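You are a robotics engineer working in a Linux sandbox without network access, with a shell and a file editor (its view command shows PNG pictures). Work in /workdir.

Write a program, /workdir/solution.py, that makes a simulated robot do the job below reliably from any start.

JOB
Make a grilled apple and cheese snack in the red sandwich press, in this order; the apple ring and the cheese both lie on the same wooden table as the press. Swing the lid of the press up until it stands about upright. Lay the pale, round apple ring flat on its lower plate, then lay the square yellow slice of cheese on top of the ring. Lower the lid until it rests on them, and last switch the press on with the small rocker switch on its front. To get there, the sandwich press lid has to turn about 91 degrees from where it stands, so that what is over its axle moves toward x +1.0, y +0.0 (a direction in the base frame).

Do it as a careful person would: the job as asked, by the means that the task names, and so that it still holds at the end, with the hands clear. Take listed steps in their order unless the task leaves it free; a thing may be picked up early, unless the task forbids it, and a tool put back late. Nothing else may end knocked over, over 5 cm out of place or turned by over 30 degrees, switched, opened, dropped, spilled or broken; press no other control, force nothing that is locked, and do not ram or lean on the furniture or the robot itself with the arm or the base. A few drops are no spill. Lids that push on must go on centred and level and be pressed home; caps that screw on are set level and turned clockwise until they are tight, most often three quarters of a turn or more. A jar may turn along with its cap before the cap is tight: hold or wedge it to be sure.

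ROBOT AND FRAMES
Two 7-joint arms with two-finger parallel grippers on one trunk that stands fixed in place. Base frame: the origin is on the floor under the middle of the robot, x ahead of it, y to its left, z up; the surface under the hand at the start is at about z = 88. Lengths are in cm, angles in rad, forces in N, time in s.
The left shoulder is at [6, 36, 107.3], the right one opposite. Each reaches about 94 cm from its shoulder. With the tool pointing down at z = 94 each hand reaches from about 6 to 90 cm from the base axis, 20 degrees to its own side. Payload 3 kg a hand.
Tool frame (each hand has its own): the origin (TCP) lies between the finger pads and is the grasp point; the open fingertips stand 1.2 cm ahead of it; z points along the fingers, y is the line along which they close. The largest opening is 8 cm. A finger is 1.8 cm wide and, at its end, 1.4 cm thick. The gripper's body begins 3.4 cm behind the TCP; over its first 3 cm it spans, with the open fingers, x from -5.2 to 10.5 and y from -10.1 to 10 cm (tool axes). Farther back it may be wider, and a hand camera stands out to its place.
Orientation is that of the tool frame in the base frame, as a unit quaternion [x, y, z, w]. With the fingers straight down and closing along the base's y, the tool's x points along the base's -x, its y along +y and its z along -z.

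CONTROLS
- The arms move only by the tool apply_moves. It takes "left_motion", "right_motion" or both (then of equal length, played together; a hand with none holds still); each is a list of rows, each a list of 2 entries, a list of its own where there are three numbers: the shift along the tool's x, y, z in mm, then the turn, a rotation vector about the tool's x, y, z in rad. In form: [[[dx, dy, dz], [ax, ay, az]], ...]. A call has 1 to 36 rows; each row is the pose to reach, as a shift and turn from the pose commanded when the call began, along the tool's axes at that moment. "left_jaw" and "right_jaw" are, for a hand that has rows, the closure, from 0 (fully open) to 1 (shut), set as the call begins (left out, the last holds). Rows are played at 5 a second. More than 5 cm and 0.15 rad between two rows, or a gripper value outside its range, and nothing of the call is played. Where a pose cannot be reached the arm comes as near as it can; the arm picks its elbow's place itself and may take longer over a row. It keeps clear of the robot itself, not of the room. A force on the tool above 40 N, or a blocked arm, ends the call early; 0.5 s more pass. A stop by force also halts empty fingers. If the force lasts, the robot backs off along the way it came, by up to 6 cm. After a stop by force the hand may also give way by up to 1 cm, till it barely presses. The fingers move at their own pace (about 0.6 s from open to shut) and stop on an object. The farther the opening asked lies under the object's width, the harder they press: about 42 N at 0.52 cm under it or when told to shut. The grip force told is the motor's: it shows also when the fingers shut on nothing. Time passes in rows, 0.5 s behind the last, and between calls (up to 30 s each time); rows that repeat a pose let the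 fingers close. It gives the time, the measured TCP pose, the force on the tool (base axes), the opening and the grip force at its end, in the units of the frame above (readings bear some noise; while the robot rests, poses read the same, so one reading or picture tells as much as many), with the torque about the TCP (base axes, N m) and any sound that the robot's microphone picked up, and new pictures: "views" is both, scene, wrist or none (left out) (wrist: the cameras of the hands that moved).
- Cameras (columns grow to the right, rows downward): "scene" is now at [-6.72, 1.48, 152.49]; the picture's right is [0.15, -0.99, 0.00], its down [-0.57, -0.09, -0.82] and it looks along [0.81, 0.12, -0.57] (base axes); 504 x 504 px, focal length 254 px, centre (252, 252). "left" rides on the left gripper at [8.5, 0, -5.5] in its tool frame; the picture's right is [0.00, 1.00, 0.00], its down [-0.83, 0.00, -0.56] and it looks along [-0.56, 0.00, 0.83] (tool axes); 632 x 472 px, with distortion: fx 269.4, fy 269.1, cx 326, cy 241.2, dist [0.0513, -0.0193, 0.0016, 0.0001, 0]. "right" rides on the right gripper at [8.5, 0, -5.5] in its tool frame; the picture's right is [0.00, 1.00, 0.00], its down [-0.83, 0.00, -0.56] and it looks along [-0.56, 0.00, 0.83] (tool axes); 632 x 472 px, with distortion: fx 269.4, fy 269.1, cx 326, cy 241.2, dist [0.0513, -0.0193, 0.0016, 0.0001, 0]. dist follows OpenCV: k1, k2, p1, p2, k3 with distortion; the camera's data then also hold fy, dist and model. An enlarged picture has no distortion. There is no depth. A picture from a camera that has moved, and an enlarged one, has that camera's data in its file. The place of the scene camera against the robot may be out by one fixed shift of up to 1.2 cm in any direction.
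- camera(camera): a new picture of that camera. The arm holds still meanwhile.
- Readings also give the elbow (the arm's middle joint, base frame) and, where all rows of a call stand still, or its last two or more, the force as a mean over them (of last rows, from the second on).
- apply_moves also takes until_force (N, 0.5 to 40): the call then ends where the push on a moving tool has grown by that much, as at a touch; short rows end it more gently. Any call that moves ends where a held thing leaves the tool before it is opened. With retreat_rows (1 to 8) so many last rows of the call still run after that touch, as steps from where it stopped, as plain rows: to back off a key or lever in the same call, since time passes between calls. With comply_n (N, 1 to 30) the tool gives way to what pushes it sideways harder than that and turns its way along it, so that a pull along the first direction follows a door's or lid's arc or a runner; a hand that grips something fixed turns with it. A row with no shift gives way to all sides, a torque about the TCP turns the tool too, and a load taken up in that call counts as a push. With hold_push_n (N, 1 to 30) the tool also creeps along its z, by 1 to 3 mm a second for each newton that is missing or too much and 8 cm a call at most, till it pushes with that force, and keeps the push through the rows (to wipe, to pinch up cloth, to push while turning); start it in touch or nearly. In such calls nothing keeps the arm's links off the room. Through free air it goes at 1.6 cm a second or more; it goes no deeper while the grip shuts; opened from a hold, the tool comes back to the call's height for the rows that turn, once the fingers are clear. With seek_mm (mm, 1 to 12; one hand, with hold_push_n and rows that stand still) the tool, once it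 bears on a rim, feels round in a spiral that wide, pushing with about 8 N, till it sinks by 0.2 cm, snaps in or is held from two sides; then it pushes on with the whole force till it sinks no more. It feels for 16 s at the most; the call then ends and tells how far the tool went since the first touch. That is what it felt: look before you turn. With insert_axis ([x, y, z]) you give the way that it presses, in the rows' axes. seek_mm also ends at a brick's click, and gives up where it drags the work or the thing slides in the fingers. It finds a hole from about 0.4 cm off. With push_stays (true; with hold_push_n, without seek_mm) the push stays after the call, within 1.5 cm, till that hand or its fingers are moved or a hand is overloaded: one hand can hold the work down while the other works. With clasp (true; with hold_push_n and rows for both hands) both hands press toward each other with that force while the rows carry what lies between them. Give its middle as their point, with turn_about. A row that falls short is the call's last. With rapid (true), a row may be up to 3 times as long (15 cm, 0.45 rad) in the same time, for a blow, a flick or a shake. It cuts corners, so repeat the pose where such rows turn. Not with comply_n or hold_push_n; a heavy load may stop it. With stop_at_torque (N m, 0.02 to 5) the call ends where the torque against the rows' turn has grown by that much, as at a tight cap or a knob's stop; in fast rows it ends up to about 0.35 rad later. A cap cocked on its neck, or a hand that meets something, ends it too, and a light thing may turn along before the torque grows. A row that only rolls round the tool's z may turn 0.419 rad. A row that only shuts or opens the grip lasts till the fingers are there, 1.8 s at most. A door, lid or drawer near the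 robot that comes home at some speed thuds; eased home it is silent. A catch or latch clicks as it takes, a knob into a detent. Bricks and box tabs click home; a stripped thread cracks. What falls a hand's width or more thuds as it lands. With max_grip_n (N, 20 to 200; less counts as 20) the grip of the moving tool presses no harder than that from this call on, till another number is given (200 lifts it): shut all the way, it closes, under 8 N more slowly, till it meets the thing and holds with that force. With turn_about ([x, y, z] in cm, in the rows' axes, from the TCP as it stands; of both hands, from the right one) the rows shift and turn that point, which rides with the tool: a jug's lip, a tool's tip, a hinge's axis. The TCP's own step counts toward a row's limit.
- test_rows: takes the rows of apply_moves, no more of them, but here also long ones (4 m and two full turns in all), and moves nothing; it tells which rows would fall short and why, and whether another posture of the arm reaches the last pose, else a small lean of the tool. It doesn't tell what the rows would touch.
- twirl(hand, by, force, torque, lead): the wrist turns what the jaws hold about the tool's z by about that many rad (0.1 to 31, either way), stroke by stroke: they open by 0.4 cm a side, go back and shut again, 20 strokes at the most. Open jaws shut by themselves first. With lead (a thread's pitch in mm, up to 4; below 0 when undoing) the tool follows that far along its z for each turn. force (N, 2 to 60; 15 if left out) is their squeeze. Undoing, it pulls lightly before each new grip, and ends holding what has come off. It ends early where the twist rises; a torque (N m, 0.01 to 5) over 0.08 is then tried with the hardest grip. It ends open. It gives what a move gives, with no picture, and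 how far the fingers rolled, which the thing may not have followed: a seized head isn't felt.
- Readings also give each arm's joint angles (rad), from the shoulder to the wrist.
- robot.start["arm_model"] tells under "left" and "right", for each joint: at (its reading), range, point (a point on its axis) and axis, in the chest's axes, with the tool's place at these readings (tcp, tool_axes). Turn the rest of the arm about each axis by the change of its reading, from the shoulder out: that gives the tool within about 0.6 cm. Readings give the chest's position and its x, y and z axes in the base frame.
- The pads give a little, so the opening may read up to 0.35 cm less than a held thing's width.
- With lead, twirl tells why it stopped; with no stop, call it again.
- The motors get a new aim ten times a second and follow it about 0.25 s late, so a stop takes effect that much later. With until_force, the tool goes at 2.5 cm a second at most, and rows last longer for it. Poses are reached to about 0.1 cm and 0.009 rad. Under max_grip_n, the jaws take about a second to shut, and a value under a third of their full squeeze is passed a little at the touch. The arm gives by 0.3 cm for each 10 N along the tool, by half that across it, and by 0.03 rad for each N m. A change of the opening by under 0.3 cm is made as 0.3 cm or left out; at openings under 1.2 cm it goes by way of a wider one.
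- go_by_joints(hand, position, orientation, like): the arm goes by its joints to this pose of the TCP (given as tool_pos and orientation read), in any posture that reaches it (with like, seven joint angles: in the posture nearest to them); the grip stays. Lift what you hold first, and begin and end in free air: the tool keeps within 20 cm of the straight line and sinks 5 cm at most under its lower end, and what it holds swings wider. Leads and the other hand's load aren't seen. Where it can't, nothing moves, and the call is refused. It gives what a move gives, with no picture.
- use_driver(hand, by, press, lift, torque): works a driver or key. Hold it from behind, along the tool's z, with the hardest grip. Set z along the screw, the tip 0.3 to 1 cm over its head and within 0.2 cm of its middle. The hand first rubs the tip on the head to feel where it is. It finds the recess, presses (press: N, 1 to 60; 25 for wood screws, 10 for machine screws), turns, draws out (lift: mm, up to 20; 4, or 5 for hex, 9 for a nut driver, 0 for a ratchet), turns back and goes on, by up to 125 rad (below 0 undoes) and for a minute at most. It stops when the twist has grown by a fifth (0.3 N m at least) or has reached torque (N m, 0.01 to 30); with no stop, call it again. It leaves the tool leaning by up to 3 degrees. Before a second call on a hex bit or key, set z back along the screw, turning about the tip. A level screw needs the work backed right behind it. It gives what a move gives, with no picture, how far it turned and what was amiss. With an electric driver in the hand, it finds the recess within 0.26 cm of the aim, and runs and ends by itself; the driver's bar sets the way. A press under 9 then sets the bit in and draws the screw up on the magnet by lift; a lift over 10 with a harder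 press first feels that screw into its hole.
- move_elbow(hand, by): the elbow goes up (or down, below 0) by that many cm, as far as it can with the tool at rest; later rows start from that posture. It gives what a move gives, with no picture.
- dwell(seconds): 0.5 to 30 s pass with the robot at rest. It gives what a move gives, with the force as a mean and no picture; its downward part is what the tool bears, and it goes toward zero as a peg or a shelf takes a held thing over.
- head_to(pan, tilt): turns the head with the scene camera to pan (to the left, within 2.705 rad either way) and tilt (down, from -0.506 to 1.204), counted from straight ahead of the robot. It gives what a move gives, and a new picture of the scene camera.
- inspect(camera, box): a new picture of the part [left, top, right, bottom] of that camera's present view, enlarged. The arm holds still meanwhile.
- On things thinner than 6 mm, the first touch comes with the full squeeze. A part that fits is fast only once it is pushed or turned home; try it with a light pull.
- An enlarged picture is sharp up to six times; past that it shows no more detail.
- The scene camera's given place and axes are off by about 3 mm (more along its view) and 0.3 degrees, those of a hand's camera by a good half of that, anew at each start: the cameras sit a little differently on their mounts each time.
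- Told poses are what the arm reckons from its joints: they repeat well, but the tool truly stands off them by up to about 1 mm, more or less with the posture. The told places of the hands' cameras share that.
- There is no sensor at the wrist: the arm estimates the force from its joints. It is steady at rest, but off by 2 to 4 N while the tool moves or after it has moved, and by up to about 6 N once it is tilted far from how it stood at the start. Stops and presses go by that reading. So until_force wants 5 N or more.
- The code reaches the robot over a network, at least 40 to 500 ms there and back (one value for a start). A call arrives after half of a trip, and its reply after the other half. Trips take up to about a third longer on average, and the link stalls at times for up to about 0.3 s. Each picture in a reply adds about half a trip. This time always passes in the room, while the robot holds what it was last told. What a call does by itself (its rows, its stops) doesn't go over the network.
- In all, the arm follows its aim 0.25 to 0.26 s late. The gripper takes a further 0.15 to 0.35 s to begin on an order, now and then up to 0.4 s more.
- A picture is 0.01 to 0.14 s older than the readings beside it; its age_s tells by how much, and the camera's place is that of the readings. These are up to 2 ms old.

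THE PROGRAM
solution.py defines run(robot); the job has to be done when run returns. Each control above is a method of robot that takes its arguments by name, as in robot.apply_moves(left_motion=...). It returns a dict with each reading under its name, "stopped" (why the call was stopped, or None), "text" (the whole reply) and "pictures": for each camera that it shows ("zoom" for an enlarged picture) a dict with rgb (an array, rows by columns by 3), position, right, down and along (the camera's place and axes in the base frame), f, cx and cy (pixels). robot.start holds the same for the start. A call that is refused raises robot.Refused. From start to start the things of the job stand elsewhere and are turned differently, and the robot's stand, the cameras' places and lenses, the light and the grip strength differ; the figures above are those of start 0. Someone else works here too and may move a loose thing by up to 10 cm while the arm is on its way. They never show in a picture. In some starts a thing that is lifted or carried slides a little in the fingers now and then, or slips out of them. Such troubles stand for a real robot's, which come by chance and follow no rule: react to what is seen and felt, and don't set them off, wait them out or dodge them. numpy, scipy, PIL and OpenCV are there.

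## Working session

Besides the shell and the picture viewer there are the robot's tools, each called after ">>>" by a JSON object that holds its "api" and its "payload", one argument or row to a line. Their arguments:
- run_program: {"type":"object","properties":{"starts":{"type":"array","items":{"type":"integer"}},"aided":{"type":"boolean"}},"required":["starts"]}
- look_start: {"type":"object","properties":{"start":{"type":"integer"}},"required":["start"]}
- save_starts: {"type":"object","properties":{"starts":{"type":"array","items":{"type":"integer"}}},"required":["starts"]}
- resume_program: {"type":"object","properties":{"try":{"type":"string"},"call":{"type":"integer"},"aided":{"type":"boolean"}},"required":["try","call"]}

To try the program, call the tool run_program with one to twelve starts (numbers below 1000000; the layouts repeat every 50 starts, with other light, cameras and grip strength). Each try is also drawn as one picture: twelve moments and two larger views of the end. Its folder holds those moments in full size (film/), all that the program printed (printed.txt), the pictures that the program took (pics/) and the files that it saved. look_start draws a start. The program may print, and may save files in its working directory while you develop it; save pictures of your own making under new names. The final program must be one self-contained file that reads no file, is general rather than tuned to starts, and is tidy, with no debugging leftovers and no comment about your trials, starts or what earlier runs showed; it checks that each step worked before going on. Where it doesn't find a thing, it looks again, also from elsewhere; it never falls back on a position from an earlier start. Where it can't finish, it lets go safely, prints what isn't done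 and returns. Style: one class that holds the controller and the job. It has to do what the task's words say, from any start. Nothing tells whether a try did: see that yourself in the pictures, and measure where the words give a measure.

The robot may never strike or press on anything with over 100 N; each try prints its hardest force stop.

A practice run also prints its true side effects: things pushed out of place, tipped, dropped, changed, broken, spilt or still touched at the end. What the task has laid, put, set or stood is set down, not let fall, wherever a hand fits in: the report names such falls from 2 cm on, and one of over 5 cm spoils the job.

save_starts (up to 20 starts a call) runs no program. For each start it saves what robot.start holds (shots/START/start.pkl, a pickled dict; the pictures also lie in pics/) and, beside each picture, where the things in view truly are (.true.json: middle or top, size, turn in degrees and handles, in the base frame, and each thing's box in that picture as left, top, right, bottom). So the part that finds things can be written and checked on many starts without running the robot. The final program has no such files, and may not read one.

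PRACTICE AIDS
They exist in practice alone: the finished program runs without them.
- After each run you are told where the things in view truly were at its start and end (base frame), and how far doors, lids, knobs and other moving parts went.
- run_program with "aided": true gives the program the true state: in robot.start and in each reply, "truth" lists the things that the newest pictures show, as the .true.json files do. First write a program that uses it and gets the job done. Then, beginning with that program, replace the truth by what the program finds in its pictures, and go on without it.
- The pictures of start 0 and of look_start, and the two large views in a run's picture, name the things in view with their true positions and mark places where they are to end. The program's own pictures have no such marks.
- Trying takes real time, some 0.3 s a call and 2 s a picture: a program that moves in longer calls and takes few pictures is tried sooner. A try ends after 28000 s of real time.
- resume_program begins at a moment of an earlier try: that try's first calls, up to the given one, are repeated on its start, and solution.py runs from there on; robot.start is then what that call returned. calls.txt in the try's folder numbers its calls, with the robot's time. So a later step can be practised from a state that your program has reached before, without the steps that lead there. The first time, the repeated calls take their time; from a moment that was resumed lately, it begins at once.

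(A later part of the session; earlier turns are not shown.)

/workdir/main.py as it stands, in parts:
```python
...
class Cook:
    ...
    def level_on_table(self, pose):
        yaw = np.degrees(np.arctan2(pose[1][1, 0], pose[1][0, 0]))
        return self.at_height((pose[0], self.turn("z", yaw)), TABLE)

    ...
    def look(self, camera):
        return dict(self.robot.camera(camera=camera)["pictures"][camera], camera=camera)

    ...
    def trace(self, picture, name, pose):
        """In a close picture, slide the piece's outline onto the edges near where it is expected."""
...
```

View /workdir/v/m38.png

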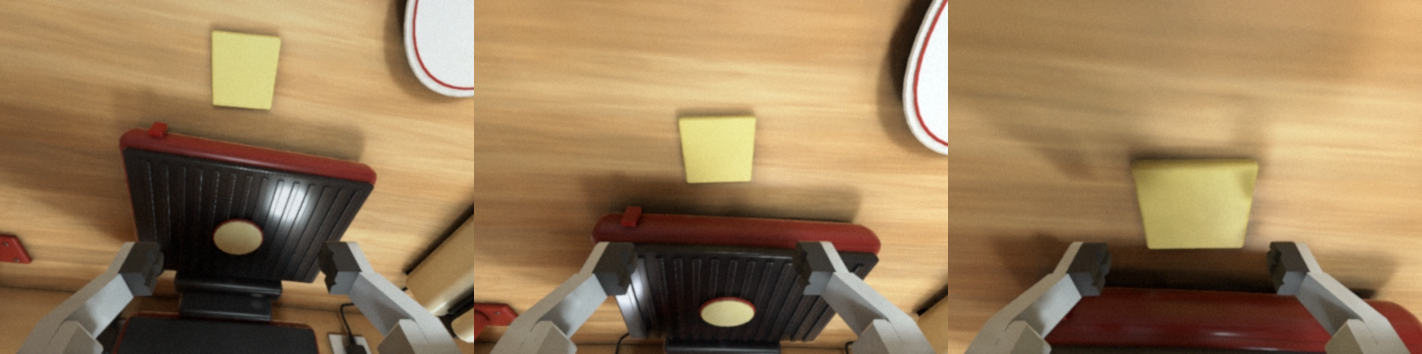

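```bash
cd /workdir && wc -l main.py && sed -n 1,420p main.py
```

```text
767 main.py
"""Grill an apple ring with cheese: open the press, stack the food, close it, switch it on.

Lengths are in cm, angles in degrees, forces in N. A pose is (position, rotation matrix).
The press frame has its origin on the floor under the middle of the hinge, x toward the back.
"""
from contextlib import suppress
from itertools import combinations, product

import cv2
import numpy as np
from scipy.spatial.transform import Rotation

TABLE = 88.0
UP = np.array([0.0, 0.0, 1.0])
SIDE = {"left": 1, "right": -1}
SHOULDER = {"left": (6.0, 36.0), "right": (6.0, -36.0)}
ELBOW_OUT = [1.2, -1.25, -0.8, 2.3, -0.2, 1.7, -0.7]    # joint angles of a parked arm, in rad

# The press as rounded boxes: low corner, high corner, rounding, rides on the lid, is red.
PRESS = [
    ((-24.85, -14.85, 89.0), (-2.1, 14.85, 92.6), 1.65, False, True),     # base shell
    ((-23.65, -13.7, 92.4), (-3.25, 13.7, 93.55), 0.35, False, False),    # lower plate
    ((-24.85, -14.85, 95.55), (-2.1, 14.85, 100.05), 1.85, True, True),   # lid shell
    ((-23.65, -13.7, 94.8), (-3.25, 13.7, 95.8), 0.35, True, False),      # upper plate
    ((-31.1, -10.4, 95.5), (-29.0, 10.4, 97.6), 1.04, True, False),       # handle bar
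    ((-30.0, 9.35, 95.85), (-23.0, 11.45, 97.95), 1.04, True, False),     # its two arms
    ((-30.0, -11.45, 95.85), (-23.0, -9.35, 97.95), 1.04, True, False),
]
LOW, HIGH, ROUNDING, ON_LID, IS_RED = (np.array(column) for column in zip(*PRESS))
HINGE = np.array([0.0, 0.0, 95.1])
BAR = np.array([-30.05, 0.0, 96.55])
PLATE = np.array([-13.5, 0.0, 93.8])
ROCKER = np.array([-25.85, -11.0, 90.1])
LAMP = np.array([-25.0, -8.4, 90.8])
LID_UPRIGHT, LID_ON_FOOD = 100.0, 3.1

# Thickness, half the width of the yellow top, is square.
FOOD = {"apple ring": (0.6, 3.1, False), "cheese": (0.9, 3.24, True)}
GRASP_HEIGHT = 1.35
CORNER_FIRST = 45.0    # a corner goes toward the hinge, as the lid can wedge a straight edge out of the press
LEVELS = (TABLE + 0.9, PLATE[2], PLATE[2] + 0.6)    # the tops of the cheese, the plate and the ring on it
GLARE = 244            # where a picture's red clips, wood turns yellow too, but food has more green than this

# The hand in its tool frame, as boxes that reach back along the wrist.
OPEN_FINGERS = [((-0.9, 4.0, -30), (0.9, 5.4, 1.2)), ((-0.9, -5.4, -30), (0.9, -4.0, 1.2)),
                ((-1.0, -6.7, -30), (1.0, 6.7, -1.2))]
HAND_BODY = [((-1.85, -10.1, -30), (1.85, 10.1, -3.45)), ((-5.2, -2.0, -30), (3.2, 2.0, -4.4)),
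             ((0.0, -1.3, -30), (10.6, 1.3, -4.8))]


class Cook:
    def __init__(self, robot):
        self.robot = robot
        self.state = robot.start
        self.aim = {hand: self.measured(hand) for hand in SIDE}
        self.press = None      # x and y of the hinge, yaw, lid angle
        self.wood = {}         # hue of the table, for each camera
        self.stack = None      # where the ring lies on the plate
        self.away = []         # the hands that have left their parking places
        self.tries = dict.fromkeys(FOOD, 0)
        self.switch_pushed = False

    # ------------------------------------------------------------------ geometry

    @staticmethod
    def turn(axis, degrees):
        return Rotation.from_euler(axis, degrees, degrees=True).as_matrix()

    def pointing(self, pitch=90.0, yaw=0.0, roll=0.0):
        """Fingers `pitch` below level toward `yaw`; at no roll the camera is on the near side."""
        return self.turn("z", yaw) @ self.turn("y", pitch + 90) @ self.turn("z", roll)

    @staticmethod
    def backed(pose, distance):
        return pose[0] - distance * pose[1][:, 2], pose[1]

    @staticmethod
    def raised(pose, height):
        return pose[0] + height * UP, pose[1]

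    @staticmethod
    def at_height(pose, z):
        return np.array([*pose[0][:2], z]), pose[1]

    def level_on_table(self, pose):
        yaw = np.degrees(np.arctan2(pose[1][1, 0], pose[1][0, 0]))
        return self.at_height((pose[0], self.turn("z", yaw)), TABLE)

    @staticmethod
    def lean(pose):
        return np.linalg.norm(pose[1][:2, 2])

    @staticmethod
    def box_distance(points, low, high, rounding=0.0):
        out = np.abs(points - (low + high) / 2) - (high - low) / 2 + rounding
        inside = np.minimum(out.max(-1, keepdims=True), 0)
        return (np.linalg.norm(np.maximum(out, 0), axis=-1, keepdims=True) + inside - rounding)[..., 0]

    def room(self, pose, boxes, points):
        """How near the hand's boxes come to the points in this pose; more than 1.5 cm doesn't count."""
        boxes = np.array(boxes)
        return self.box_distance((points - pose[0]) @ pose[1], boxes[:, :1], boxes[:, 1:]).min(initial=1.5)

    def on_press(self, point):
        return np.asarray(point, float) @ self.turn("z", self.press[2]).T + [*self.press[:2], 0]

    def press_distance(self, points, press):
        """Signed distance of the points from each part of the press, as parts by points."""
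        local = (points - [*press[:2], 0]) @ self.turn("z", press[2])
        local = np.where(ON_LID[:, None, None], (local - HINGE) @ self.turn("y", press[3]) + HINGE, local)
        return self.box_distance(local, LOW[:, None], HIGH[:, None], ROUNDING[:, None, None])

    # -------------------------------------------------------------------- motion

    def measured(self, hand):
        return (np.array(self.state[hand + "_tool_pos"], float),
                Rotation.from_quat(self.state[hand + "_orientation"]).as_matrix())

    def move(self, hand, *poses, step=4.0, hold=0, width=None, touching=False, **options):
        """Go through the poses, `step` cm a row. Tells whether the hand got there unstopped."""
        path, (p, r) = [], self.aim[hand]
        for q, s in poses:
            spin = Rotation.from_matrix(r.T @ s).as_rotvec()
            count = max(1, int(np.ceil(max(np.linalg.norm(q - p) / step, np.linalg.norm(spin) / 0.13))))
            path += [(p + (q - p) * k, r @ Rotation.from_rotvec(spin * k).as_matrix())
                     for k in np.arange(1, count + 1) / count]
            p, r = q, s
        path += [(p, r)] * hold
        if width is not None:
            options[hand + "_jaw"] = 1 - width / 8
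        for first in range(0, len(path), 36):
            (p, r), part = self.aim[hand], path[first:first + 36]
            rows = [[(10 * (q - p) @ r).tolist(), Rotation.from_matrix(r.T @ s).as_rotvec().tolist()]
                    for q, s in part]
            self.state = self.robot.apply_moves(**{hand + "_motion": rows}, **options)
            self.aim[hand] = part[-1]
            p, r = self.measured(hand)
            miss = np.linalg.norm(p - part[-1][0]) + 12 * Rotation.from_matrix(r.T @ part[-1][1]).magnitude()
            failed = bool(self.state["stopped"]) or miss > 2.0
            if failed or not touching:
                self.aim[hand] = p, r
            if failed:
                return False
        return True

    def travel(self, hand, *poses, **options):
        if not self.move(hand, *poses, **options):
            raise RuntimeError(f"the {hand} hand did not get through ({self.state['stopped'] or 'out of reach'})")

    def set_width(self, hand, width, **options):
        self.move(hand, self.aim[hand], width=width, hold=6, touching=True, **options)
        return self.state[hand + "_grip_width"]

    def park(self, hand, outward=0.0):
        """Up and out to its own side, with the camera on the table in front of the press."""
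        place = np.array([34.0, (36.0 + outward) * SIDE[hand], 130.0])
        ahead = self.on_press([-32, -4, TABLE]) - place
        slant = np.degrees(np.arctan2(np.hypot(*ahead[:2]), -ahead[2]))
        facing = self.pointing(min(90, 110 - slant), np.degrees(np.arctan2(ahead[1], ahead[0])))
        p, r = self.aim[hand]
        above = np.array([min(p[0], place[0] + 20), p[1], max(p[2], 122)])
        self.travel(hand, self.at_height((p, r), max(p[2], 110)), (above, self.half_upright(r)),
                    (place, facing), width=8.0)
        self.reset_elbow(hand)

    def reset_elbow(self, hand):
        """Each trip moves the elbow a little toward the trunk: swing it back out, the tool staying put."""
        with suppress(self.robot.Refused):
            self.state = self.robot.go_by_joints(hand=hand, position=self.state[hand + "_tool_pos"],
                                                 orientation=self.state[hand + "_orientation"], like=ELBOW_OUT)
            self.aim[hand] = self.measured(hand)

    def withdraw(self):
        while self.away:
            self.park(self.away[-1])
            self.away.pop()
        return True

    def half_upright(self, rotation):
        """Halfway between a rotation and fingers down, so that wide turns unwind the way they came."""
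        spin = Rotation.from_matrix(self.pointing().T @ rotation).as_rotvec()
        return self.pointing() @ Rotation.from_rotvec(spin / 2).as_matrix()

    def bring(self, hand, pose, width=8.0):
        """Come down on a pose from above. The other hand makes room if that is on its side."""
        p, r = pose
        other, crossing = "right" if hand == "left" else "left", -SIDE[hand] * p[1]
        if crossing > 6:
            self.park(other, crossing)
        self.away = [other, hand] if crossing > 6 or other in self.away else [hand]
        above = np.array([np.clip(p[0], 36, 54), p[1], max(p[2], 122)])
        self.travel(hand, (above, self.half_upright(r)), self.at_height(pose, max(p[2], 110)), width=width, hold=1)
        self.travel(hand, pose, step=1, hold=2, until_force=12)

    # ------------------------------------------------------------------- cameras

    def look(self, camera):
        return dict(self.robot.camera(camera=camera)["pictures"][camera], camera=camera)

    @staticmethod
    def lens(picture):
        matrix = np.array([[picture["f"], 0, picture["cx"] - 0.5],
                           [0, picture.get("fy", picture["f"]), picture["cy"] - 0.5], [0, 0, 1]])
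        axes = np.array([picture["right"], picture["down"], picture["along"]], float)
        return matrix, np.array(picture.get("dist", np.zeros(5)), float), axes

    def rays(self, picture, pixels):
        matrix, distortion, axes = self.lens(picture)
        flat = cv2.undistortPoints(pixels.reshape(-1, 1, 2), matrix, distortion)[:, 0]
        rays = np.c_[flat, np.ones(len(flat))] @ axes
        return rays / np.linalg.norm(rays, axis=1, keepdims=True)

    def colours(self, picture, points):
        """The colour that the picture shows at each point of a grid; black where out of view."""
        matrix, (k1, k2, p1, p2, k3), axes = self.lens(picture)
        x, y, depth = np.moveaxis((points - picture["position"]) @ axes.T, -1, 0)
        x, y = x / np.maximum(depth, 1e-3), y / np.maximum(depth, 1e-3)
        r = np.minimum(x * x + y * y, 3.0)
        gain = 1 + r * (k1 + r * (k2 + r * k3))
        u = (x * gain + 2 * p1 * x * y + p2 * (r + 2 * x * x)) * matrix[0, 0] + matrix[0, 2]
        v = (y * gain + 2 * p2 * x * y + p1 * (r + 2 * y * y)) * matrix[1, 1] + matrix[1, 2]
        pixels = np.where((r < 3.0)[..., None], np.stack([u, v], -1), -9).astype(np.float32)
        smooth = cv2.GaussianBlur(picture["rgb"].astype(np.float32), (0, 0), 0.8)
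        return cv2.remap(smooth, pixels, None, cv2.INTER_LINEAR)

    @staticmethod
    def grid(centre, radius, cell):
        """A level square of points around the centre, x along the columns and y along the rows."""
        ticks = np.arange(-radius, radius + cell / 2, cell)
        return np.stack([*np.meshgrid(ticks, ticks), np.zeros((len(ticks),) * 2)], -1) + centre

    @staticmethod
    def red(colours):
        r, g, b = np.moveaxis(colours, -1, 0)
        return (r > 30) & (g < 0.58 * r) & (g - b < 0.28 * (r - b))

    def yellow(self, picture, colours, glare=0):
        r, g, b = np.moveaxis(colours, -1, 0)
        hue, exposed = self.wood[picture["camera"]][0], (r > 50) & ((r < 250) | (g > glare))
        return (g - b - hue * (r - b) > 0.028 * (r + 40)) & (r - b > 0.12 * r) & exposed

    def learn_wood(self, picture):
        """Note the table's colour in this camera, against which food and crockery stand out."""
        colours = self.colours(picture, self.grid(self.on_press([-38, -8, TABLE]), 14, 0.5)).reshape(-1, 3)
        r, g, b = colours[(colours[:, 0] > 60) & (colours[:, 0] < 250)].T
        if len(r) > 300:
            self.wood[picture["camera"]] = np.median((g - b) / np.maximum(r - b, 1)), np.median(1 - b / r)

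    # ----------------------------------------------------------- finding the press

    def outline_rays(self, picture, press):
        """Sight lines along red or black edges near the press: origin, direction, outward, is red."""
        image = cv2.GaussianBlur(picture["rgb"].astype(np.float32), (0, 0), 0.8)
        gx, gy = cv2.Sobel(image, -1, 1, 0), cv2.Sobel(image, -1, 0, 1)
        v, u = np.nonzero(cv2.Canny(gx.astype(np.int16), gy.astype(np.int16), 25, 50, L2gradient=True))
        pixels = np.c_[u, v].astype(float)
        middle = np.array([*press[:2], 0]) + self.turn("z", press[2]) @ [-13, 0, 103] - picture["position"]
        near = np.flatnonzero(np.linalg.norm(np.cross(middle, self.rays(picture, pixels)), axis=1) < 31)
        near = near[::1 + len(near) // 12000]
        pixels, v, u = pixels[near], v[near], u[near]
        strength = np.hypot(gx, gy)
        channel = strength[v, u].argmax(1)
        normal = np.c_[gx[v, u, channel], gy[v, u, channel]] / strength[v, u, channel][:, None]

        def at(field, offset):
            return cv2.remap(field, (pixels + offset * normal)[None].astype(np.float32), None, cv2.INTER_LINEAR)[0]

        before, peak, after = (at(strength.max(2), offset) for offset in (-1, 0, 1))
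        shift = (before - after) / np.minimum(2 * (before - 2 * peak + after), -1e-6)
        pixels += normal * np.clip(shift, -0.7, 0.7)[:, None]
        rays = self.rays(picture, pixels)
        outward = np.cross(self.rays(picture, pixels + normal[:, ::-1] * [1, -1]), rays)
        outward /= np.linalg.norm(outward, axis=1, keepdims=True)
        outward *= np.sign(((self.rays(picture, pixels + normal) - rays) * outward).sum(1, keepdims=True))
        found = []
        for sign in (1, -1):
            inner, outer = at(image, -2.5 * sign), at(image, 2.5 * sign)
            warmth = inner[:, 0] - inner[:, 1]
            red = self.red(inner) & ~self.red(outer)
            black = ((inner[:, 0] < 110) & (warmth < 22) & (outer[:, 0] > inner[:, 0] + 15)
                     & (outer[:, 0] - outer[:, 1] > warmth + 12))
            origin = np.broadcast_to(picture["position"], rays.shape)
            found.append(np.c_[origin, rays, sign * outward, red][red | black])
        found = np.concatenate(found)
        return found[::1 + len(found) // 1000]

    def outline_misfit(self, lines, press):
        """By how much each sight line misses grazing the press, where, and on which part."""
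        origin, ray, outward, red = lines[:, :3], lines[:, 3:6], lines[:, 6:9], lines[:, 9] > 0
        depth = np.full((len(PRESS), len(lines), 1), 64.0)
        for stride in 32 / 2.0 ** np.arange(11):
            points = origin + ray * depth
            slope = self.press_distance(points + 0.01 * ray, press) - self.press_distance(points, press)
            depth -= stride * np.sign(slope)[..., None]
        miss = self.press_distance(points, press)
        points = points + outward * (1 - miss)[..., None]
        fits = (IS_RED[:, None] == red) & (self.press_distance(points, press) > 0.8)
        miss = np.where(fits, miss, 50.0)
        index = np.abs(miss).argmin(0), np.arange(len(lines))
        return miss[index], points[index], index

    def fit_press(self, pictures, guess, tolerances=(1, 0.6, 0.4, 0.25, 0.2, 0.15, 0.15), any_lid=False):
        """Shift the model until its outline lies on the pictures' edges; keep it if enough do."""
        press = np.array(guess, float)
        lines = np.concatenate([self.outline_rays(picture, press) for picture in pictures])
        if len(lines) < 100:
            return False
        if any_lid:
            press[3] = max(range(0, 101, 4), key=lambda lid: np.exp(
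                -self.outline_misfit(lines[::3], [*press[:3], lid])[0] ** 2).sum())
        for tolerance in tolerances:
            miss, points, index = self.outline_misfit(lines, press)
            weight = 1 / (1 + (miss / tolerance) ** 2) ** 2
            here = self.press_distance(points, press)[index]
            slopes = np.array([self.press_distance(points, press + nudge)[index] - here
                               for nudge in 0.01 * np.eye(4)]) / 0.01
            press -= np.linalg.solve(slopes * weight @ slopes.T + 0.3 * np.eye(4), slopes * weight @ miss)
        if (np.abs(miss) < 0.35).mean() < 0.17:
            return False
        self.press = press
        return True

    def find_press(self):
        """The shut press is the one red patch of its size; the hand cameras then fix its pose."""
        for head in (None, (0.0, 0.7), (0.5, 0.7), (-0.5, 0.7)):
            if head:
                self.robot.head_to(pan=head[0], tilt=head[1])
            hands = [self.look(hand) for hand in SIDE]
            for picture in [self.look("scene")] + hands:
                grid = self.grid([65, 0, 98.5], 60, 0.5)
                mask = self.red(self.colours(picture, grid)).astype(np.uint8)
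                for contour in cv2.findContours(mask, cv2.RETR_EXTERNAL, cv2.CHAIN_APPROX_SIMPLE)[0]:
                    centre, size, angle = cv2.minAreaRect(contour)
                    if not 450 < cv2.contourArea(contour) / 4 < 1100 or max(size) / 2 > 42:
                        continue
                    yaw = (angle + 45) % 90 - 45
                    hinge = grid[0, 0] + [centre[0] / 2, centre[1] / 2, 0] + self.turn("z", yaw) @ [13.5, 0, 0]
                    if self.fit_press(hands, [*hinge[:2], yaw, 0], (3, 2, 2, 1.5, 1, 1, 0.6, 0.4, 0.3, 0.2)):
                        return
        raise RuntimeError("the sandwich press was not found")

    def survey(self):
        """With both hands parked, look from all sides and bring the press's pose up to date."""
        self.withdraw()
        pictures = [self.look(camera) for camera in ("left", "right", "scene")]
        if not (self.fit_press(pictures[:2], self.press, any_lid=True)
                or self.fit_press(pictures[:2], self.press, (6, 5, 4, 3, 2, 2, 1.5, 1, 0.6, 0.4, 0.2))):
            self.find_press()
        for picture in pictures:
            self.learn_wood(picture)
        return pictures

    # ------------------------------------------------------------ finding the food

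    def spot(self, picture, name, centre, radius):
        """Look for a yellow patch of a piece's shape at the centre's height. Gives its underside's pose."""
        thickness, half, square = FOOD[name]
        cell, fill = 0.15, 0.98 if square else 0.79
        grid = self.grid(centre, radius, cell)
        top, bottom = (self.colours(picture, grid + height * UP) for height in (thickness, 0.2))
        contours, best, least = [], None, 1.0
        for glare, dimmest in ((0, 0), (GLARE - 16, 0), (GLARE, 0), (0, 0.55)):
            mask = self.yellow(picture, top, glare) & (self.yellow(picture, bottom, glare) | (not square))
            mask &= top[..., 0] > dimmest * top[mask][:, 0].max(initial=0)    # blur spreads it on the dark plate
            mask = cv2.morphologyEx(mask.astype(np.uint8), cv2.MORPH_OPEN, np.ones((3, 3), np.uint8))
            contours += cv2.findContours(mask, cv2.RETR_EXTERNAL, cv2.CHAIN_APPROX_SIMPLE)[0]
        for contour in contours:
            hull = cv2.convexHull(contour)
            middle, size, yaw = cv2.minAreaRect(hull)
            if min(size) * cell < 4:
                continue
            covered = cv2.contourArea(hull)
            error = np.linalg.norm([np.log(covered / fill * (cell / half / 2) ** 2) / 0.35,
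                                    np.log(size[0] / size[1]) / 0.3, (covered / size[0] / size[1] - fill) / 0.11,
                                    (1 - cv2.contourArea(contour) / covered) / 0.3])
            foot = grid[0, 0] + [middle[0] * cell, middle[1] * cell, 0]
            out = np.linalg.norm(grid - foot, axis=-1)
            holed = np.median(top[out < 0.7, 1]) < 0.955 * np.median(top[abs(out - 1.4) < 0.25, 1])
            if error < least and holed != square:
                best, least = (foot, self.turn("z", yaw)), error
        return best

    def edge_contrast(self, picture, name, feet, rotations, gap, scale=1.0):
        """Along a piece's outline in each pose: how much paler or yellower it is inside, and that colour."""
        thickness, half, square = FOOD[name]
        angles = np.radians(np.arange(3, 360, 6))
        spokes = normals = np.c_[np.cos(angles), np.sin(angles), 0 * angles]
        if square:
            spokes = spokes / np.abs(spokes).max(1, keepdims=True)
            normals = np.trunc(spokes)
        axes = np.swapaxes(rotations, -1, -2)
        rim, out, up = feet[:, None] + scale * half * spokes @ axes, normals @ axes, thickness * axes[..., 2:, :]
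        side_shows = square & (((picture["position"] - rim) * out).sum(-1, keepdims=True) > 0)
        inner = self.colours(picture, rim + up - gap * out)
        outer = self.colours(picture, rim + up * ~side_shows + gap * out)
        step = np.log((inner + 25) / (outer + 25))
        paler, yellower = step @ [-0.5, 2, -0.5], step @ [-2.8, 4, -1.2]
        return np.maximum(np.maximum(paler, yellower), 0), inner

    def trace(self, picture, name, pose):
        """In a close picture, slide the piece's outline onto the edges near where it is expected."""
        foot, rotation = pose
        for reach, cell, gap, skew, scales in ((3.0, 0.2, 0.28, 5, [1]),
                                               (0.35, 0.05, 0.14, 1, np.linspace(0.91, 1.06, 6))):
            feet, tried = self.grid(foot, reach, cell).reshape(-1, 3), []
            for angle, scale in product(skew * np.arange(-3, 4) if name == "cheese" else [0], scales):
                turned = rotation @ self.turn("z", angle)
                contrast, _ = self.edge_contrast(picture, name, feet, turned, gap, scale)
                score = np.tanh(contrast / 0.25).mean(1)
                tried.append((score.max(), (contrast[score.argmax()] > 0.1).mean(), feet[score.argmax()], turned))
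            _, share, foot, rotation = max(tried, key=lambda entry: entry[0])
        _, inner = self.edge_contrast(picture, name, foot[None], rotation, 0.4)
        cornered = name != "cheese" or self.yellow(picture, inner).mean() > 0.6
        return (foot, rotation) if share > 0.8 and cornered else None

    def fit_piece(self, pictures, name, centre):
        """From two close pictures, find a piece at any height and tilt: the best guesses breed."""
        feet = np.concatenate([self.grid([*centre[:2], z], 30, 1.5) for z in TABLE + np.arange(0.5, 8, 2)])
        feet = feet[np.all([self.yellow(picture, self.colours(picture, feet)) for picture in pictures], 0)]
        if len(feet) == 0:
```

```bash
cd /workdir && sed -n 420,767p main.py
```

```text
        if len(feet) == 0:
            return None
        random = np.random.default_rng(self.tries[name])
        feet = random.choice(feet, 400)
        turns = Rotation.from_euler("zyz", random.uniform(0, [360, 65, 360], (400, 3)), degrees=True).as_matrix()
        for gap, keep in zip(np.geomspace(1.2, 0.16, 40), np.geomspace(400, 12, 40).astype(int)):
            count, brood = len(feet), 4000 // len(feet)
            nudge = (random.normal(0, gap, (count, brood, 6)) * np.linspace(0, 1, brood)[:, None]).reshape(-1, 6)
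            feet = feet.repeat(brood, 0) + nudge[:, :3]
            turns = Rotation.from_rotvec(nudge[:, 3:] / 2).as_matrix() @ turns.repeat(brood, 0)
            edges = [self.edge_contrast(picture, name, feet, turns, gap) for picture in pictures]
            contrast = np.array([step * self.yellow(p, inner) for p, (step, inner) in zip(pictures, edges)])
            possible = (turns[:, 2, 2] > 0.2) & (feet[:, 2] - 3.3 * np.hypot(*turns[:, :2, 2].T) > TABLE - 0.8)
            score = np.tanh(contrast / 0.25).mean((0, 2)) * possible
            best = score.reshape(count, brood).argmax(1) + brood * np.arange(count)
            best = best[np.argsort(-score[best])[:keep]]
            feet, turns = feet[best], turns[best]
        return (feet[0], turns[0]) if (contrast[:, best[0]] > 0.1).mean() > 0.76 else None

    def spot_anywhere(self, pictures, name):
        """Where two cameras agree on a piece: on the ring in the press, on the plate or on the table."""
        places = [(self.on_press(PLATE), 12), (self.on_press([-30, -4, TABLE]), 42)]
        if name == "cheese" and self.stack is not None:
            places.insert(0, (self.stack, 9))
        for centre, radius in places:
            found = filter(None, (self.spot(picture, name, centre, radius) for picture in pictures))
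            for one, other in combinations(found, 2):
                if np.linalg.norm(one[0] - other[0]) < 2.5:
                    return one
        return None

    def search(self, name):
        """Look from above for a piece that is hidden, leans, or lies against the other one."""
        for x, y in ((-23, 0), (-33, 0), (-43, 0), (-30, -22), (-30, 22)):
            place = self.on_press([x, y, 112])
            hand, pictures = "left" if place[1] > 0 else "right", []
            self.bring(hand, (place - [0, 10 * SIDE[hand], 0], self.pointing()))
            for side in (-10, 10):
                self.travel(hand, (place + [0, side * SIDE[hand], 0], self.pointing()), hold=2)
                pictures.append(self.look(hand))
            self.withdraw()
            found = self.fit_piece(pictures, name, place + [8, 0, 0])
            if found:
                return found
        raise RuntimeError(f"the {name} was not found")

    def find(self, pictures, name):
        """Every third try does not trust the view from afar."""
        self.tries[name] += 1
        return (self.tries[name] % 3 and self.spot_anywhere(pictures, name)) or self.search(name)

    def other_food(self, pictures, grid, centre):
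        """Which points of a grid are covered by food, leaving out the piece at the centre."""
        votes = sum(self.yellow(picture, self.colours(picture, grid + 0.7 * UP), GLARE) for picture in pictures)
        return (votes >= 2) & (np.linalg.norm((grid - centre)[..., :2], axis=-1) > 4.5)

    def obstacles(self, pictures, name, centre):
        """The top points of what stands around a piece: the press, crockery and the other piece."""
        ground = TABLE if centre[2] < PLATE[2] - 0.5 else PLATE[2]
        grid = self.grid([*centre[:2], ground], 16, 0.5)
        beside = np.linalg.norm((grid - centre)[..., :2], axis=-1) > 4.5
        thickness = next(FOOD[other][0] for other in FOOD if other != name)
        top, footing = np.where(self.other_food(pictures, grid, centre), ground + thickness, 0), None
        for height in np.arange(0.75, 14, 0.5):
            layer = grid + height * UP
            pale, bare = 0, False
            for picture in pictures:
                colours = self.colours(picture, layer)
                r, g, b = np.moveaxis(colours, -1, 0)
                saturation = (r - b) / np.maximum(r, 1) / self.wood[picture["camera"]][1]
                pale = pale + ((saturation < 0.7) & (r > 110))
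                bare = bare | ((saturation > 0.85) & (r > 60) & (g > 0.6 * r)) | self.yellow(picture, colours)
            solid = (pale >= 2) & ~bare & beside
            if footing is None:
                footing = cv2.dilate(solid.astype(np.uint8), np.ones((11, 11), np.uint8)) > 0
            press = self.press_distance(layer.reshape(-1, 3), self.press).min(0).reshape(top.shape) < 0
            top[solid & footing | press] = ground + height + 0.25
        return np.c_[grid[top > 0][:, :2], top[top > 0]]

    def grasp(self, piece, angle, offset, lift):
        """Fingers down on two sides of a piece, their tips as low as what it lies on allows."""
        (foot, rotation), lean, facing = piece, self.lean(piece), self.pointing(yaw=angle)
        floors = [level for level in LEVELS if level < foot[2] + 0.3 - 2 * lean]
        height = max(TABLE, *floors, foot[2] - 0.3 - lean ** 2 + lift) + GRASP_HEIGHT
        return self.at_height((foot + 0.3 * rotation[:, 2] + offset * facing[:, 0], facing), height)

    def choose_grasp(self, piece, square, obstacles):
        """The hand's yaw, offset and lift that close along a level line with the most room, and that room."""
        options, lean, rated = [(angle, 0, 0, 0) for angle in range(-120, 121, 10)], self.lean(piece), []
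        if square:
            edges = [np.degrees(np.arctan2(-x, y)) for x, y, _ in (*piece[1].T[:2], *-piece[1].T[:2])]
            variants = product(edges, (0, -7, 7, -13, 13), (0, -1, 1, -1.8, 1.8), (0, 0.5))
            options = [(edge + skew, offset, lift, 0.06 * abs(skew) + (0.35 + lean) * (abs(offset) + 1.3 * lift))
                       for edge, skew, offset, lift in variants]
        for angle, offset, lift, cost in options:
            pose = self.grasp(piece, angle, offset, lift)
            room = self.room(pose, OPEN_FINGERS + HAND_BODY, obstacles)
            cost += 0.004 * abs(angle) + 4 * abs(piece[1][:, 2] @ pose[1][:, 1])
            rated.append((abs(angle) <= 120, room - cost, angle, offset, lift, room))
        return max(rated)[2:]

    @staticmethod
    def choose_hand(foot, angle, goal):
        """The hand with the shorter reach, unless this yaw would turn its wrist close to the stop."""
        def strain(hand):
            (x, y), far = foot[:2] - SHOULDER[hand], np.linalg.norm(goal[:2] - SHOULDER[hand])
            return max(np.hypot(x, y), far) + 0.5 * max(0, abs(angle - np.degrees(np.arctan2(y, x))) - 120)

        return min(SIDE, key=strain)

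    def choose_slide(self, foot, obstacles):
        """The shift that brings a piece farthest into the open, and a yaw with which the hand has room on it."""
        front, side = (48, 50) if foot[2] < PLATE[2] - 0.8 else (17, 8)    # of the table's edge, or the plate's
        front, side = min(self.press[0] - front, foot[0] + 4.5), max(side, abs(foot[1] - self.press[1]))
        rated = []
        for heading, angle in product(range(0, 360, 15), range(-120, 121, 15)):
            way, facing = self.turn("z", heading) @ [5.0, 0, 0], self.pointing(yaw=angle)
            path = [foot + 1.8 * UP + k * way for k in (0, 0.5, 1)]
            room = min(self.room((p, facing), HAND_BODY, obstacles) for p in path)
            free = sum(np.linalg.norm((obstacles - p)[:, :2], axis=1).min(initial=9) for p in path)
            if room > 0 and path[-1][0] > front and abs(path[-1][1] - self.press[1]) < side:
                rated.append((free + 2 * room - 0.004 * abs(angle), way, angle))
        if not rated:
            raise RuntimeError("there is no room to get at the food")
        return max(rated, key=lambda entry: entry[0])[1:]

    # ------------------------------------------------------------------- the lid

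    def handle_pose(self, hand, lid):
        """The fingers across the handle bar, with the camera outward, at this angle of the lid."""
        bar = HINGE + self.turn("y", lid) @ (BAR - HINGE + [0, 5.5 * SIDE[hand], 0])
        facing = self.pointing(np.interp(lid, [40, 100], [55, 30]), self.press[2], 90 * SIDE[hand])
        return self.backed((self.on_press(bar), facing), -0.2)

    def swing_lid(self, goal):
        """Take the handle loosely, so that it can turn in the fingers; lead it to the goal, or else back."""
        hand = "left" if self.press[1] > -1 else "right"
        self.bring(hand, self.backed(self.handle_pose(hand, self.press[3]), 11), width=4.2)
        if not self.fit_press([self.look(hand)], self.press):
            return
        start = np.clip(self.press[3], 0, LID_UPRIGHT)
        grasp = self.handle_pose(hand, start)
        self.travel(hand, self.backed(grasp, 4))
        reached = self.move(hand, grasp, step=0.5, until_force=10, touching=True)
        if reached and 1.6 < self.set_width(hand, 0.0, max_grip_n=20) < 2.8:
            self.set_width(hand, 2.65)
            last = goal if goal > start else goal + 6
            eased = start + (last - start) * (1 - np.cos(np.linspace(0, np.pi, 36))) / 2
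            arc = [self.handle_pose(hand, lid) for lid in eased]
            if not self.move(hand, *arc, touching=True):
                passed = np.argmin([np.linalg.norm(p - self.aim[hand][0]) for p, _ in arc])
                self.move(hand, *arc[passed::-1], step=1, touching=True)
            elif goal < start:
                self.move(hand, self.handle_pose(hand, goal - 2.3), step=0.25, width=3.6, touching=True)
        self.set_width(hand, 4.4)
        self.travel(hand, self.backed(self.aim[hand], 11), step=2)

    def open_lid(self):
        self.swing_lid(LID_UPRIGHT)
        self.survey()
        return self.press[3] > 85

    def close_lid(self):
        self.swing_lid(LID_ON_FOOD)
        self.survey()
        return abs(self.press[3] - LID_ON_FOOD) < 2

    # ------------------------------------------------------------------ the food

    def holding(self, hand):
        return self.set_width(hand, 0.0, max_grip_n=20) > 4.8

    def slide_clear(self, hand, piece, obstacles):
        """Set the shut fingertips on a piece that is hemmed in, and draw it into the open."""
        way, angle = self.choose_slide(piece[0], obstacles)
        touch = piece[0] + 1.2 * UP, self.pointing(yaw=angle)
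        self.travel(hand, self.at_height(self.aim[hand], touch[0][2] + 11), step=2)
        self.travel(hand, self.raised(touch, 11), width=0.3, hold=3)
        if self.move(hand, self.raised(touch, 2 + 4 * self.lean(piece)), step=1, hold=2, until_force=8):
            self.move(hand, touch, step=0.15, until_force=5)
            p, r = self.aim[hand]
            self.move(hand, (p + way, r), step=0.4, hold_push_n=5)
        self.travel(hand, self.raised(self.aim[hand], 9), step=2)

    def draw_out(self, hand, piece, square):
        """A held piece that reaches under the press would catch on it if it were lifted straight up."""
        (foot, rotation), (p, r) = piece, self.aim[hand]
        local = (foot - self.on_press([0, 0, 0])) @ self.turn("z", self.press[2])
        away = (foot - self.on_press(np.clip(local, LOW[0], HIGH[0]))) * [1, 1, 0]
        gap = max(np.linalg.norm(away), 0.1)
        reach = 3.7 * (np.abs(away @ rotation).sum() / gap if square else 1)
        if foot[2] < TABLE + 1 and gap < reach:
            self.move(hand, (p + away * (reach / gap - 1) + 0.1 * UP, r), step=0.5, until_force=10)

    def pick(self, hand, name, pictures, piece, choice):
        """Take a piece by its edges, looking again on the way down. Gives its pose in the tool frame."""
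        self.bring(hand, self.raised(self.grasp(piece, *choice), 11))
        for height in (3.0, 0.0):
            picture = self.look(hand)
            seen = self.trace(picture, name, piece) or self.trace(picture, name, self.level_on_table(piece))
            if not seen or np.linalg.norm(seen[0] - piece[0]) > 1 + height:
                if not height and self.press_distance(piece[0] + [2.8 * UP], self.press).min() < 2.5:
                    self.slide_clear(hand, piece, obstacles)    # it is partly hidden under the press
                return None
            piece = seen
            if height:
                obstacles = self.obstacles(pictures + [picture], name, piece[0])
                *choice, room = self.choose_grasp(piece, name == "cheese", obstacles)
                self.travel(hand, self.raised(self.grasp(piece, *choice), 11))
            grasp = self.grasp(piece, *choice)
            if room > -0.1:
                self.move(hand, self.raised(grasp, height), step=1 if height else 0.4, hold=2, until_force=8)
            if self.aim[hand][0][2] > grasp[0][2] + height + 0.6:
                self.slide_clear(hand, piece, obstacles)
                return None
        p, r = self.measured(hand)
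        if self.holding(hand):
            self.draw_out(hand, piece, name == "cheese")
            return (piece[0] - p) @ r, r.T @ piece[1]
        self.set_width(hand, 8.0)
        return None

    def lowering(self, hand, held, goal):
        """The hand's poses that tip a held piece over its lowest edge until it lies flat at the goal."""
        facing, lean = self.pointing(yaw=self.press[2] - CORNER_FIRST * SIDE[hand]), self.lean(held)
        downhill = facing @ held[1][:, 2] * [1, 1, 0] / max(lean, 0.01)
        arc = [goal - facing @ held[0] + 3.3 * ((1 - np.cos(tilt)) * downhill + np.sin(tilt) * UP)
               for tilt in np.linspace(0, np.arcsin(lean), 1 + int(6 * lean))[::-1]]
        return [self.at_height((p, facing), max(p[2] + 0.05, goal[2] + 1.3)) for p in arc]

    def put(self, hand, held, goal):
        """Carry the held piece over the goal and set it down there, or else on what is under it."""
        poses = self.lowering(hand, held, goal)
        for clearance in (2.0, 6.5, 6.5):    # after a stop, high enough for a piece that hangs on edge
            over = self.raised(poses[0], clearance)
            arrived = self.move(hand, self.at_height(self.aim[hand], over[0][2]), over, step=2, hold=2)
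            kept = self.holding(hand)
            if arrived or not kept:
                break
        if kept:
            if not arrived:
                poses = [self.at_height(self.aim[hand], TABLE + GRASP_HEIGHT)]
            if not self.move(hand, *poses, step=0.4, hold=2, until_force=6 + 14 * self.lean(held)):
                self.move(hand, poses[-1], step=0.2, hold=2, until_force=6)
        self.set_width(hand, 8.0)
        self.travel(hand, self.raised(self.aim[hand], 9), step=2, hold=2)

    def lay(self, name, pictures, piece, goal, tolerance):
        """Move a piece to the goal. Gives where it is then seen to lie, if that is near enough."""
        *choice, _ = self.choose_grasp(piece, name == "cheese", self.obstacles(pictures, name, piece[0]))
        hand = self.choose_hand(piece[0], choice[0], goal)
        held = self.pick(hand, name, pictures, piece, choice)
        if held is None:
            return None
        self.put(hand, held, goal)
        seen = self.trace(self.look(hand), name, (goal, self.turn("z", self.press[2] + CORNER_FIRST)))
        return seen[0] if seen and np.linalg.norm(seen[0] - goal) < tolerance else None

    def lay_ring(self):
        """On the middle of the plate, or beside the cheese if that is in the way."""
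        pictures, self.stack = self.survey(), None
        ring, plate = self.find(pictures, "apple ring"), self.grid(self.on_press(PLATE), 9.5, 0.5)
        covered = plate[self.other_food(pictures, plate, ring[0])]
        goal = min((self.on_press(PLATE + [0, y, 0]) for y in (0, 3, -3, 6, -6, 9, -9)),
                   key=lambda place: (np.linalg.norm(covered - place, axis=1) < 6).sum() // 20)
        foot = self.lay("apple ring", pictures, ring, goal, 1.8)
        if foot is not None:
            self.stack = foot + FOOD["apple ring"][0] * UP
        return foot is not None

    def ring_astray(self, pictures):
        ring = self.spot_anywhere(pictures, "apple ring")
        return self.stack is None or bool(ring and np.linalg.norm((ring[0] - self.stack)[:2]) > 1.5)

    def lay_cheese(self):
        pictures = self.survey()
        if self.ring_astray(pictures):
            self.lay_ring()
            return False
        foot = self.lay("cheese", pictures, self.find(pictures, "cheese"), self.stack, 1.2)
        return foot is not None and not self.ring_astray(self.survey())

    # ---------------------------------------------------------------- the switch

    def lamp_lit(self, hand):
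        self.bring(hand, (self.on_press([-40, LAMP[1], 102]), self.pointing(yaw=self.press[2])))
        picture = self.look(hand)
        self.fit_press([picture], self.press)
        y, z = np.meshgrid(np.arange(-2, 2.01, 0.1), np.arange(-0.5, 0.51, 0.1))
        white = self.colours(picture, self.on_press(LAMP + np.stack([0 * y, y, z], -1))).min(-1)
        return white[:, 12:29].max() > np.median(white, axis=1).max() + 55

    def switch_on(self):
        """With one fingertip, from under the handle, press the rocker's lower half till it clicks."""
        def tip(ahead, down=0.0):
            return (self.on_press(ROCKER + [ahead - 1.13, -4.36, 1.45 - down]),
                    self.pointing(32, self.press[2] - 8, 160))

        if self.switch_pushed and self.lamp_lit("left"):
            return True
        self.switch_pushed = True
        self.bring("left", self.backed(tip(-1), 10))
        self.fit_press([self.look("left")], self.press)
        if self.move("left", self.backed(tip(-1), 10), tip(-1), step=1, hold=1, until_force=8):
            force = 0.0
            for depth in np.arange(0.1, 2.0, 0.15):
                pushed = self.move("left", tip(depth, 0.03 * min(force, 14)), step=0.3, hold=1, touching=True)
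                force = -self.state["left_contact_force"][0]
                if not pushed or force > 27 or "click" in self.state["text"]:
                    break
        self.travel("left", tip(-1), self.backed(tip(-1), 10), step=1.5)
        return self.lamp_lit("left")

    # ------------------------------------------------------------------- the job

    def get_ready(self):
        self.find_press()
        for hand in SIDE:
            self.park(hand)
        self.survey()
        return True

    def persist(self, step, attempts):
        """Repeat a step until it has seen that it worked."""
        for _ in range(attempts):
            try:
                self.withdraw()
                if step():
                    return True
            except (RuntimeError, self.robot.Refused) as trouble:
                print(f"Trouble: {trouble}.")
        return False

    def cook(self):
        steps = [("find the press", self.get_ready, 2), ("open the lid", self.open_lid, 4),
                 ("lay the apple ring on the plate", self.lay_ring, 10),
                 ("lay the cheese on the ring", self.lay_cheese, 10),
                 ("lower the lid", self.close_lid, 4), ("switch the press on", self.switch_on, 3)]
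        while steps and self.persist(*steps[0][1:]):
            steps.pop(0)
        undone = [step[0] for step in steps]
        if not self.persist(self.withdraw, 2):
            undone.append("take the hands away")
        print(f"Not done: {'; '.join(undone)}." if undone else "The snack is in the press and the press is on.")


def run(robot):
    Cook(robot).cook()
```

```bash
cd /workdir && cp main.py main_v8.py && python - <<'EOF'
s = open('main.py').read()
s = s.replace('''    def trace(self, picture, name, pose):
        """In a close picture, slide the piece's outline onto the edges near where it is expected."""''',
'''    def trace(self, picture, name, pose, least=0.8):
        """In a close picture, slide the piece's outline onto the edges near where it is expected."""''')
s = s.replace('''        return (foot, rotation) if share > 0.8 and cornered else None''',
'''        return (foot, rotation) if share > least and cornered else None''')
s = s.replace('''        for height in (3.0, 0.0):
            picture = self.look(hand)
            seen = self.trace(picture, name, piece) or self.trace(picture, name, self.level_on_table(piece))''',
'''        for height, least in ((3.0, 0.8), (0.0, 0.7)):
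            picture = self.look(hand)
            seen = self.trace(picture, name, piece, least) or self.trace(picture, name, self.level_on_table(piece))''')
open('main.py','w').write(s)
EOF
diff main_v8.py main.py; awk 'length>120' main.py; python -c "import ast;ast.parse(open('main.py').read())" && cp main.py solution.py && cat sm.sh
```

```text
400c400
<     def trace(self, picture, name, pose):
---
>     def trace(self, picture, name, pose, least=0.8):
414c414
<         return (foot, rotation) if share > 0.8 and cornered else None
---
>         return (foot, rotation) if share > least and cornered else None
617c617
<         for height in (3.0, 0.0):
---
>         for height, least in ((3.0, 0.8), (0.0, 0.7)):
619c619
<             seen = self.trace(picture, name, piece) or self.trace(picture, name, self.level_on_table(piece))
---
>             seen = self.trace(picture, name, piece, least) or self.trace(picture, name, self.level_on_table(piece))
#!/bin/bash
# short digest of tries
for d in "$@"; do echo "== $d $(cat $d/printed.txt | tr '\n' ' ')"; grep -E "STOP|NONE|False|heard|lamp|lean|slide" $d/log.txt | grep -v "None err None" | sed -E 's/q=\[[^]]*\]//; s/; the commanded pose is now the measured one//; s/\([0-9.]+s\)//' | cut -c1-190; done
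```

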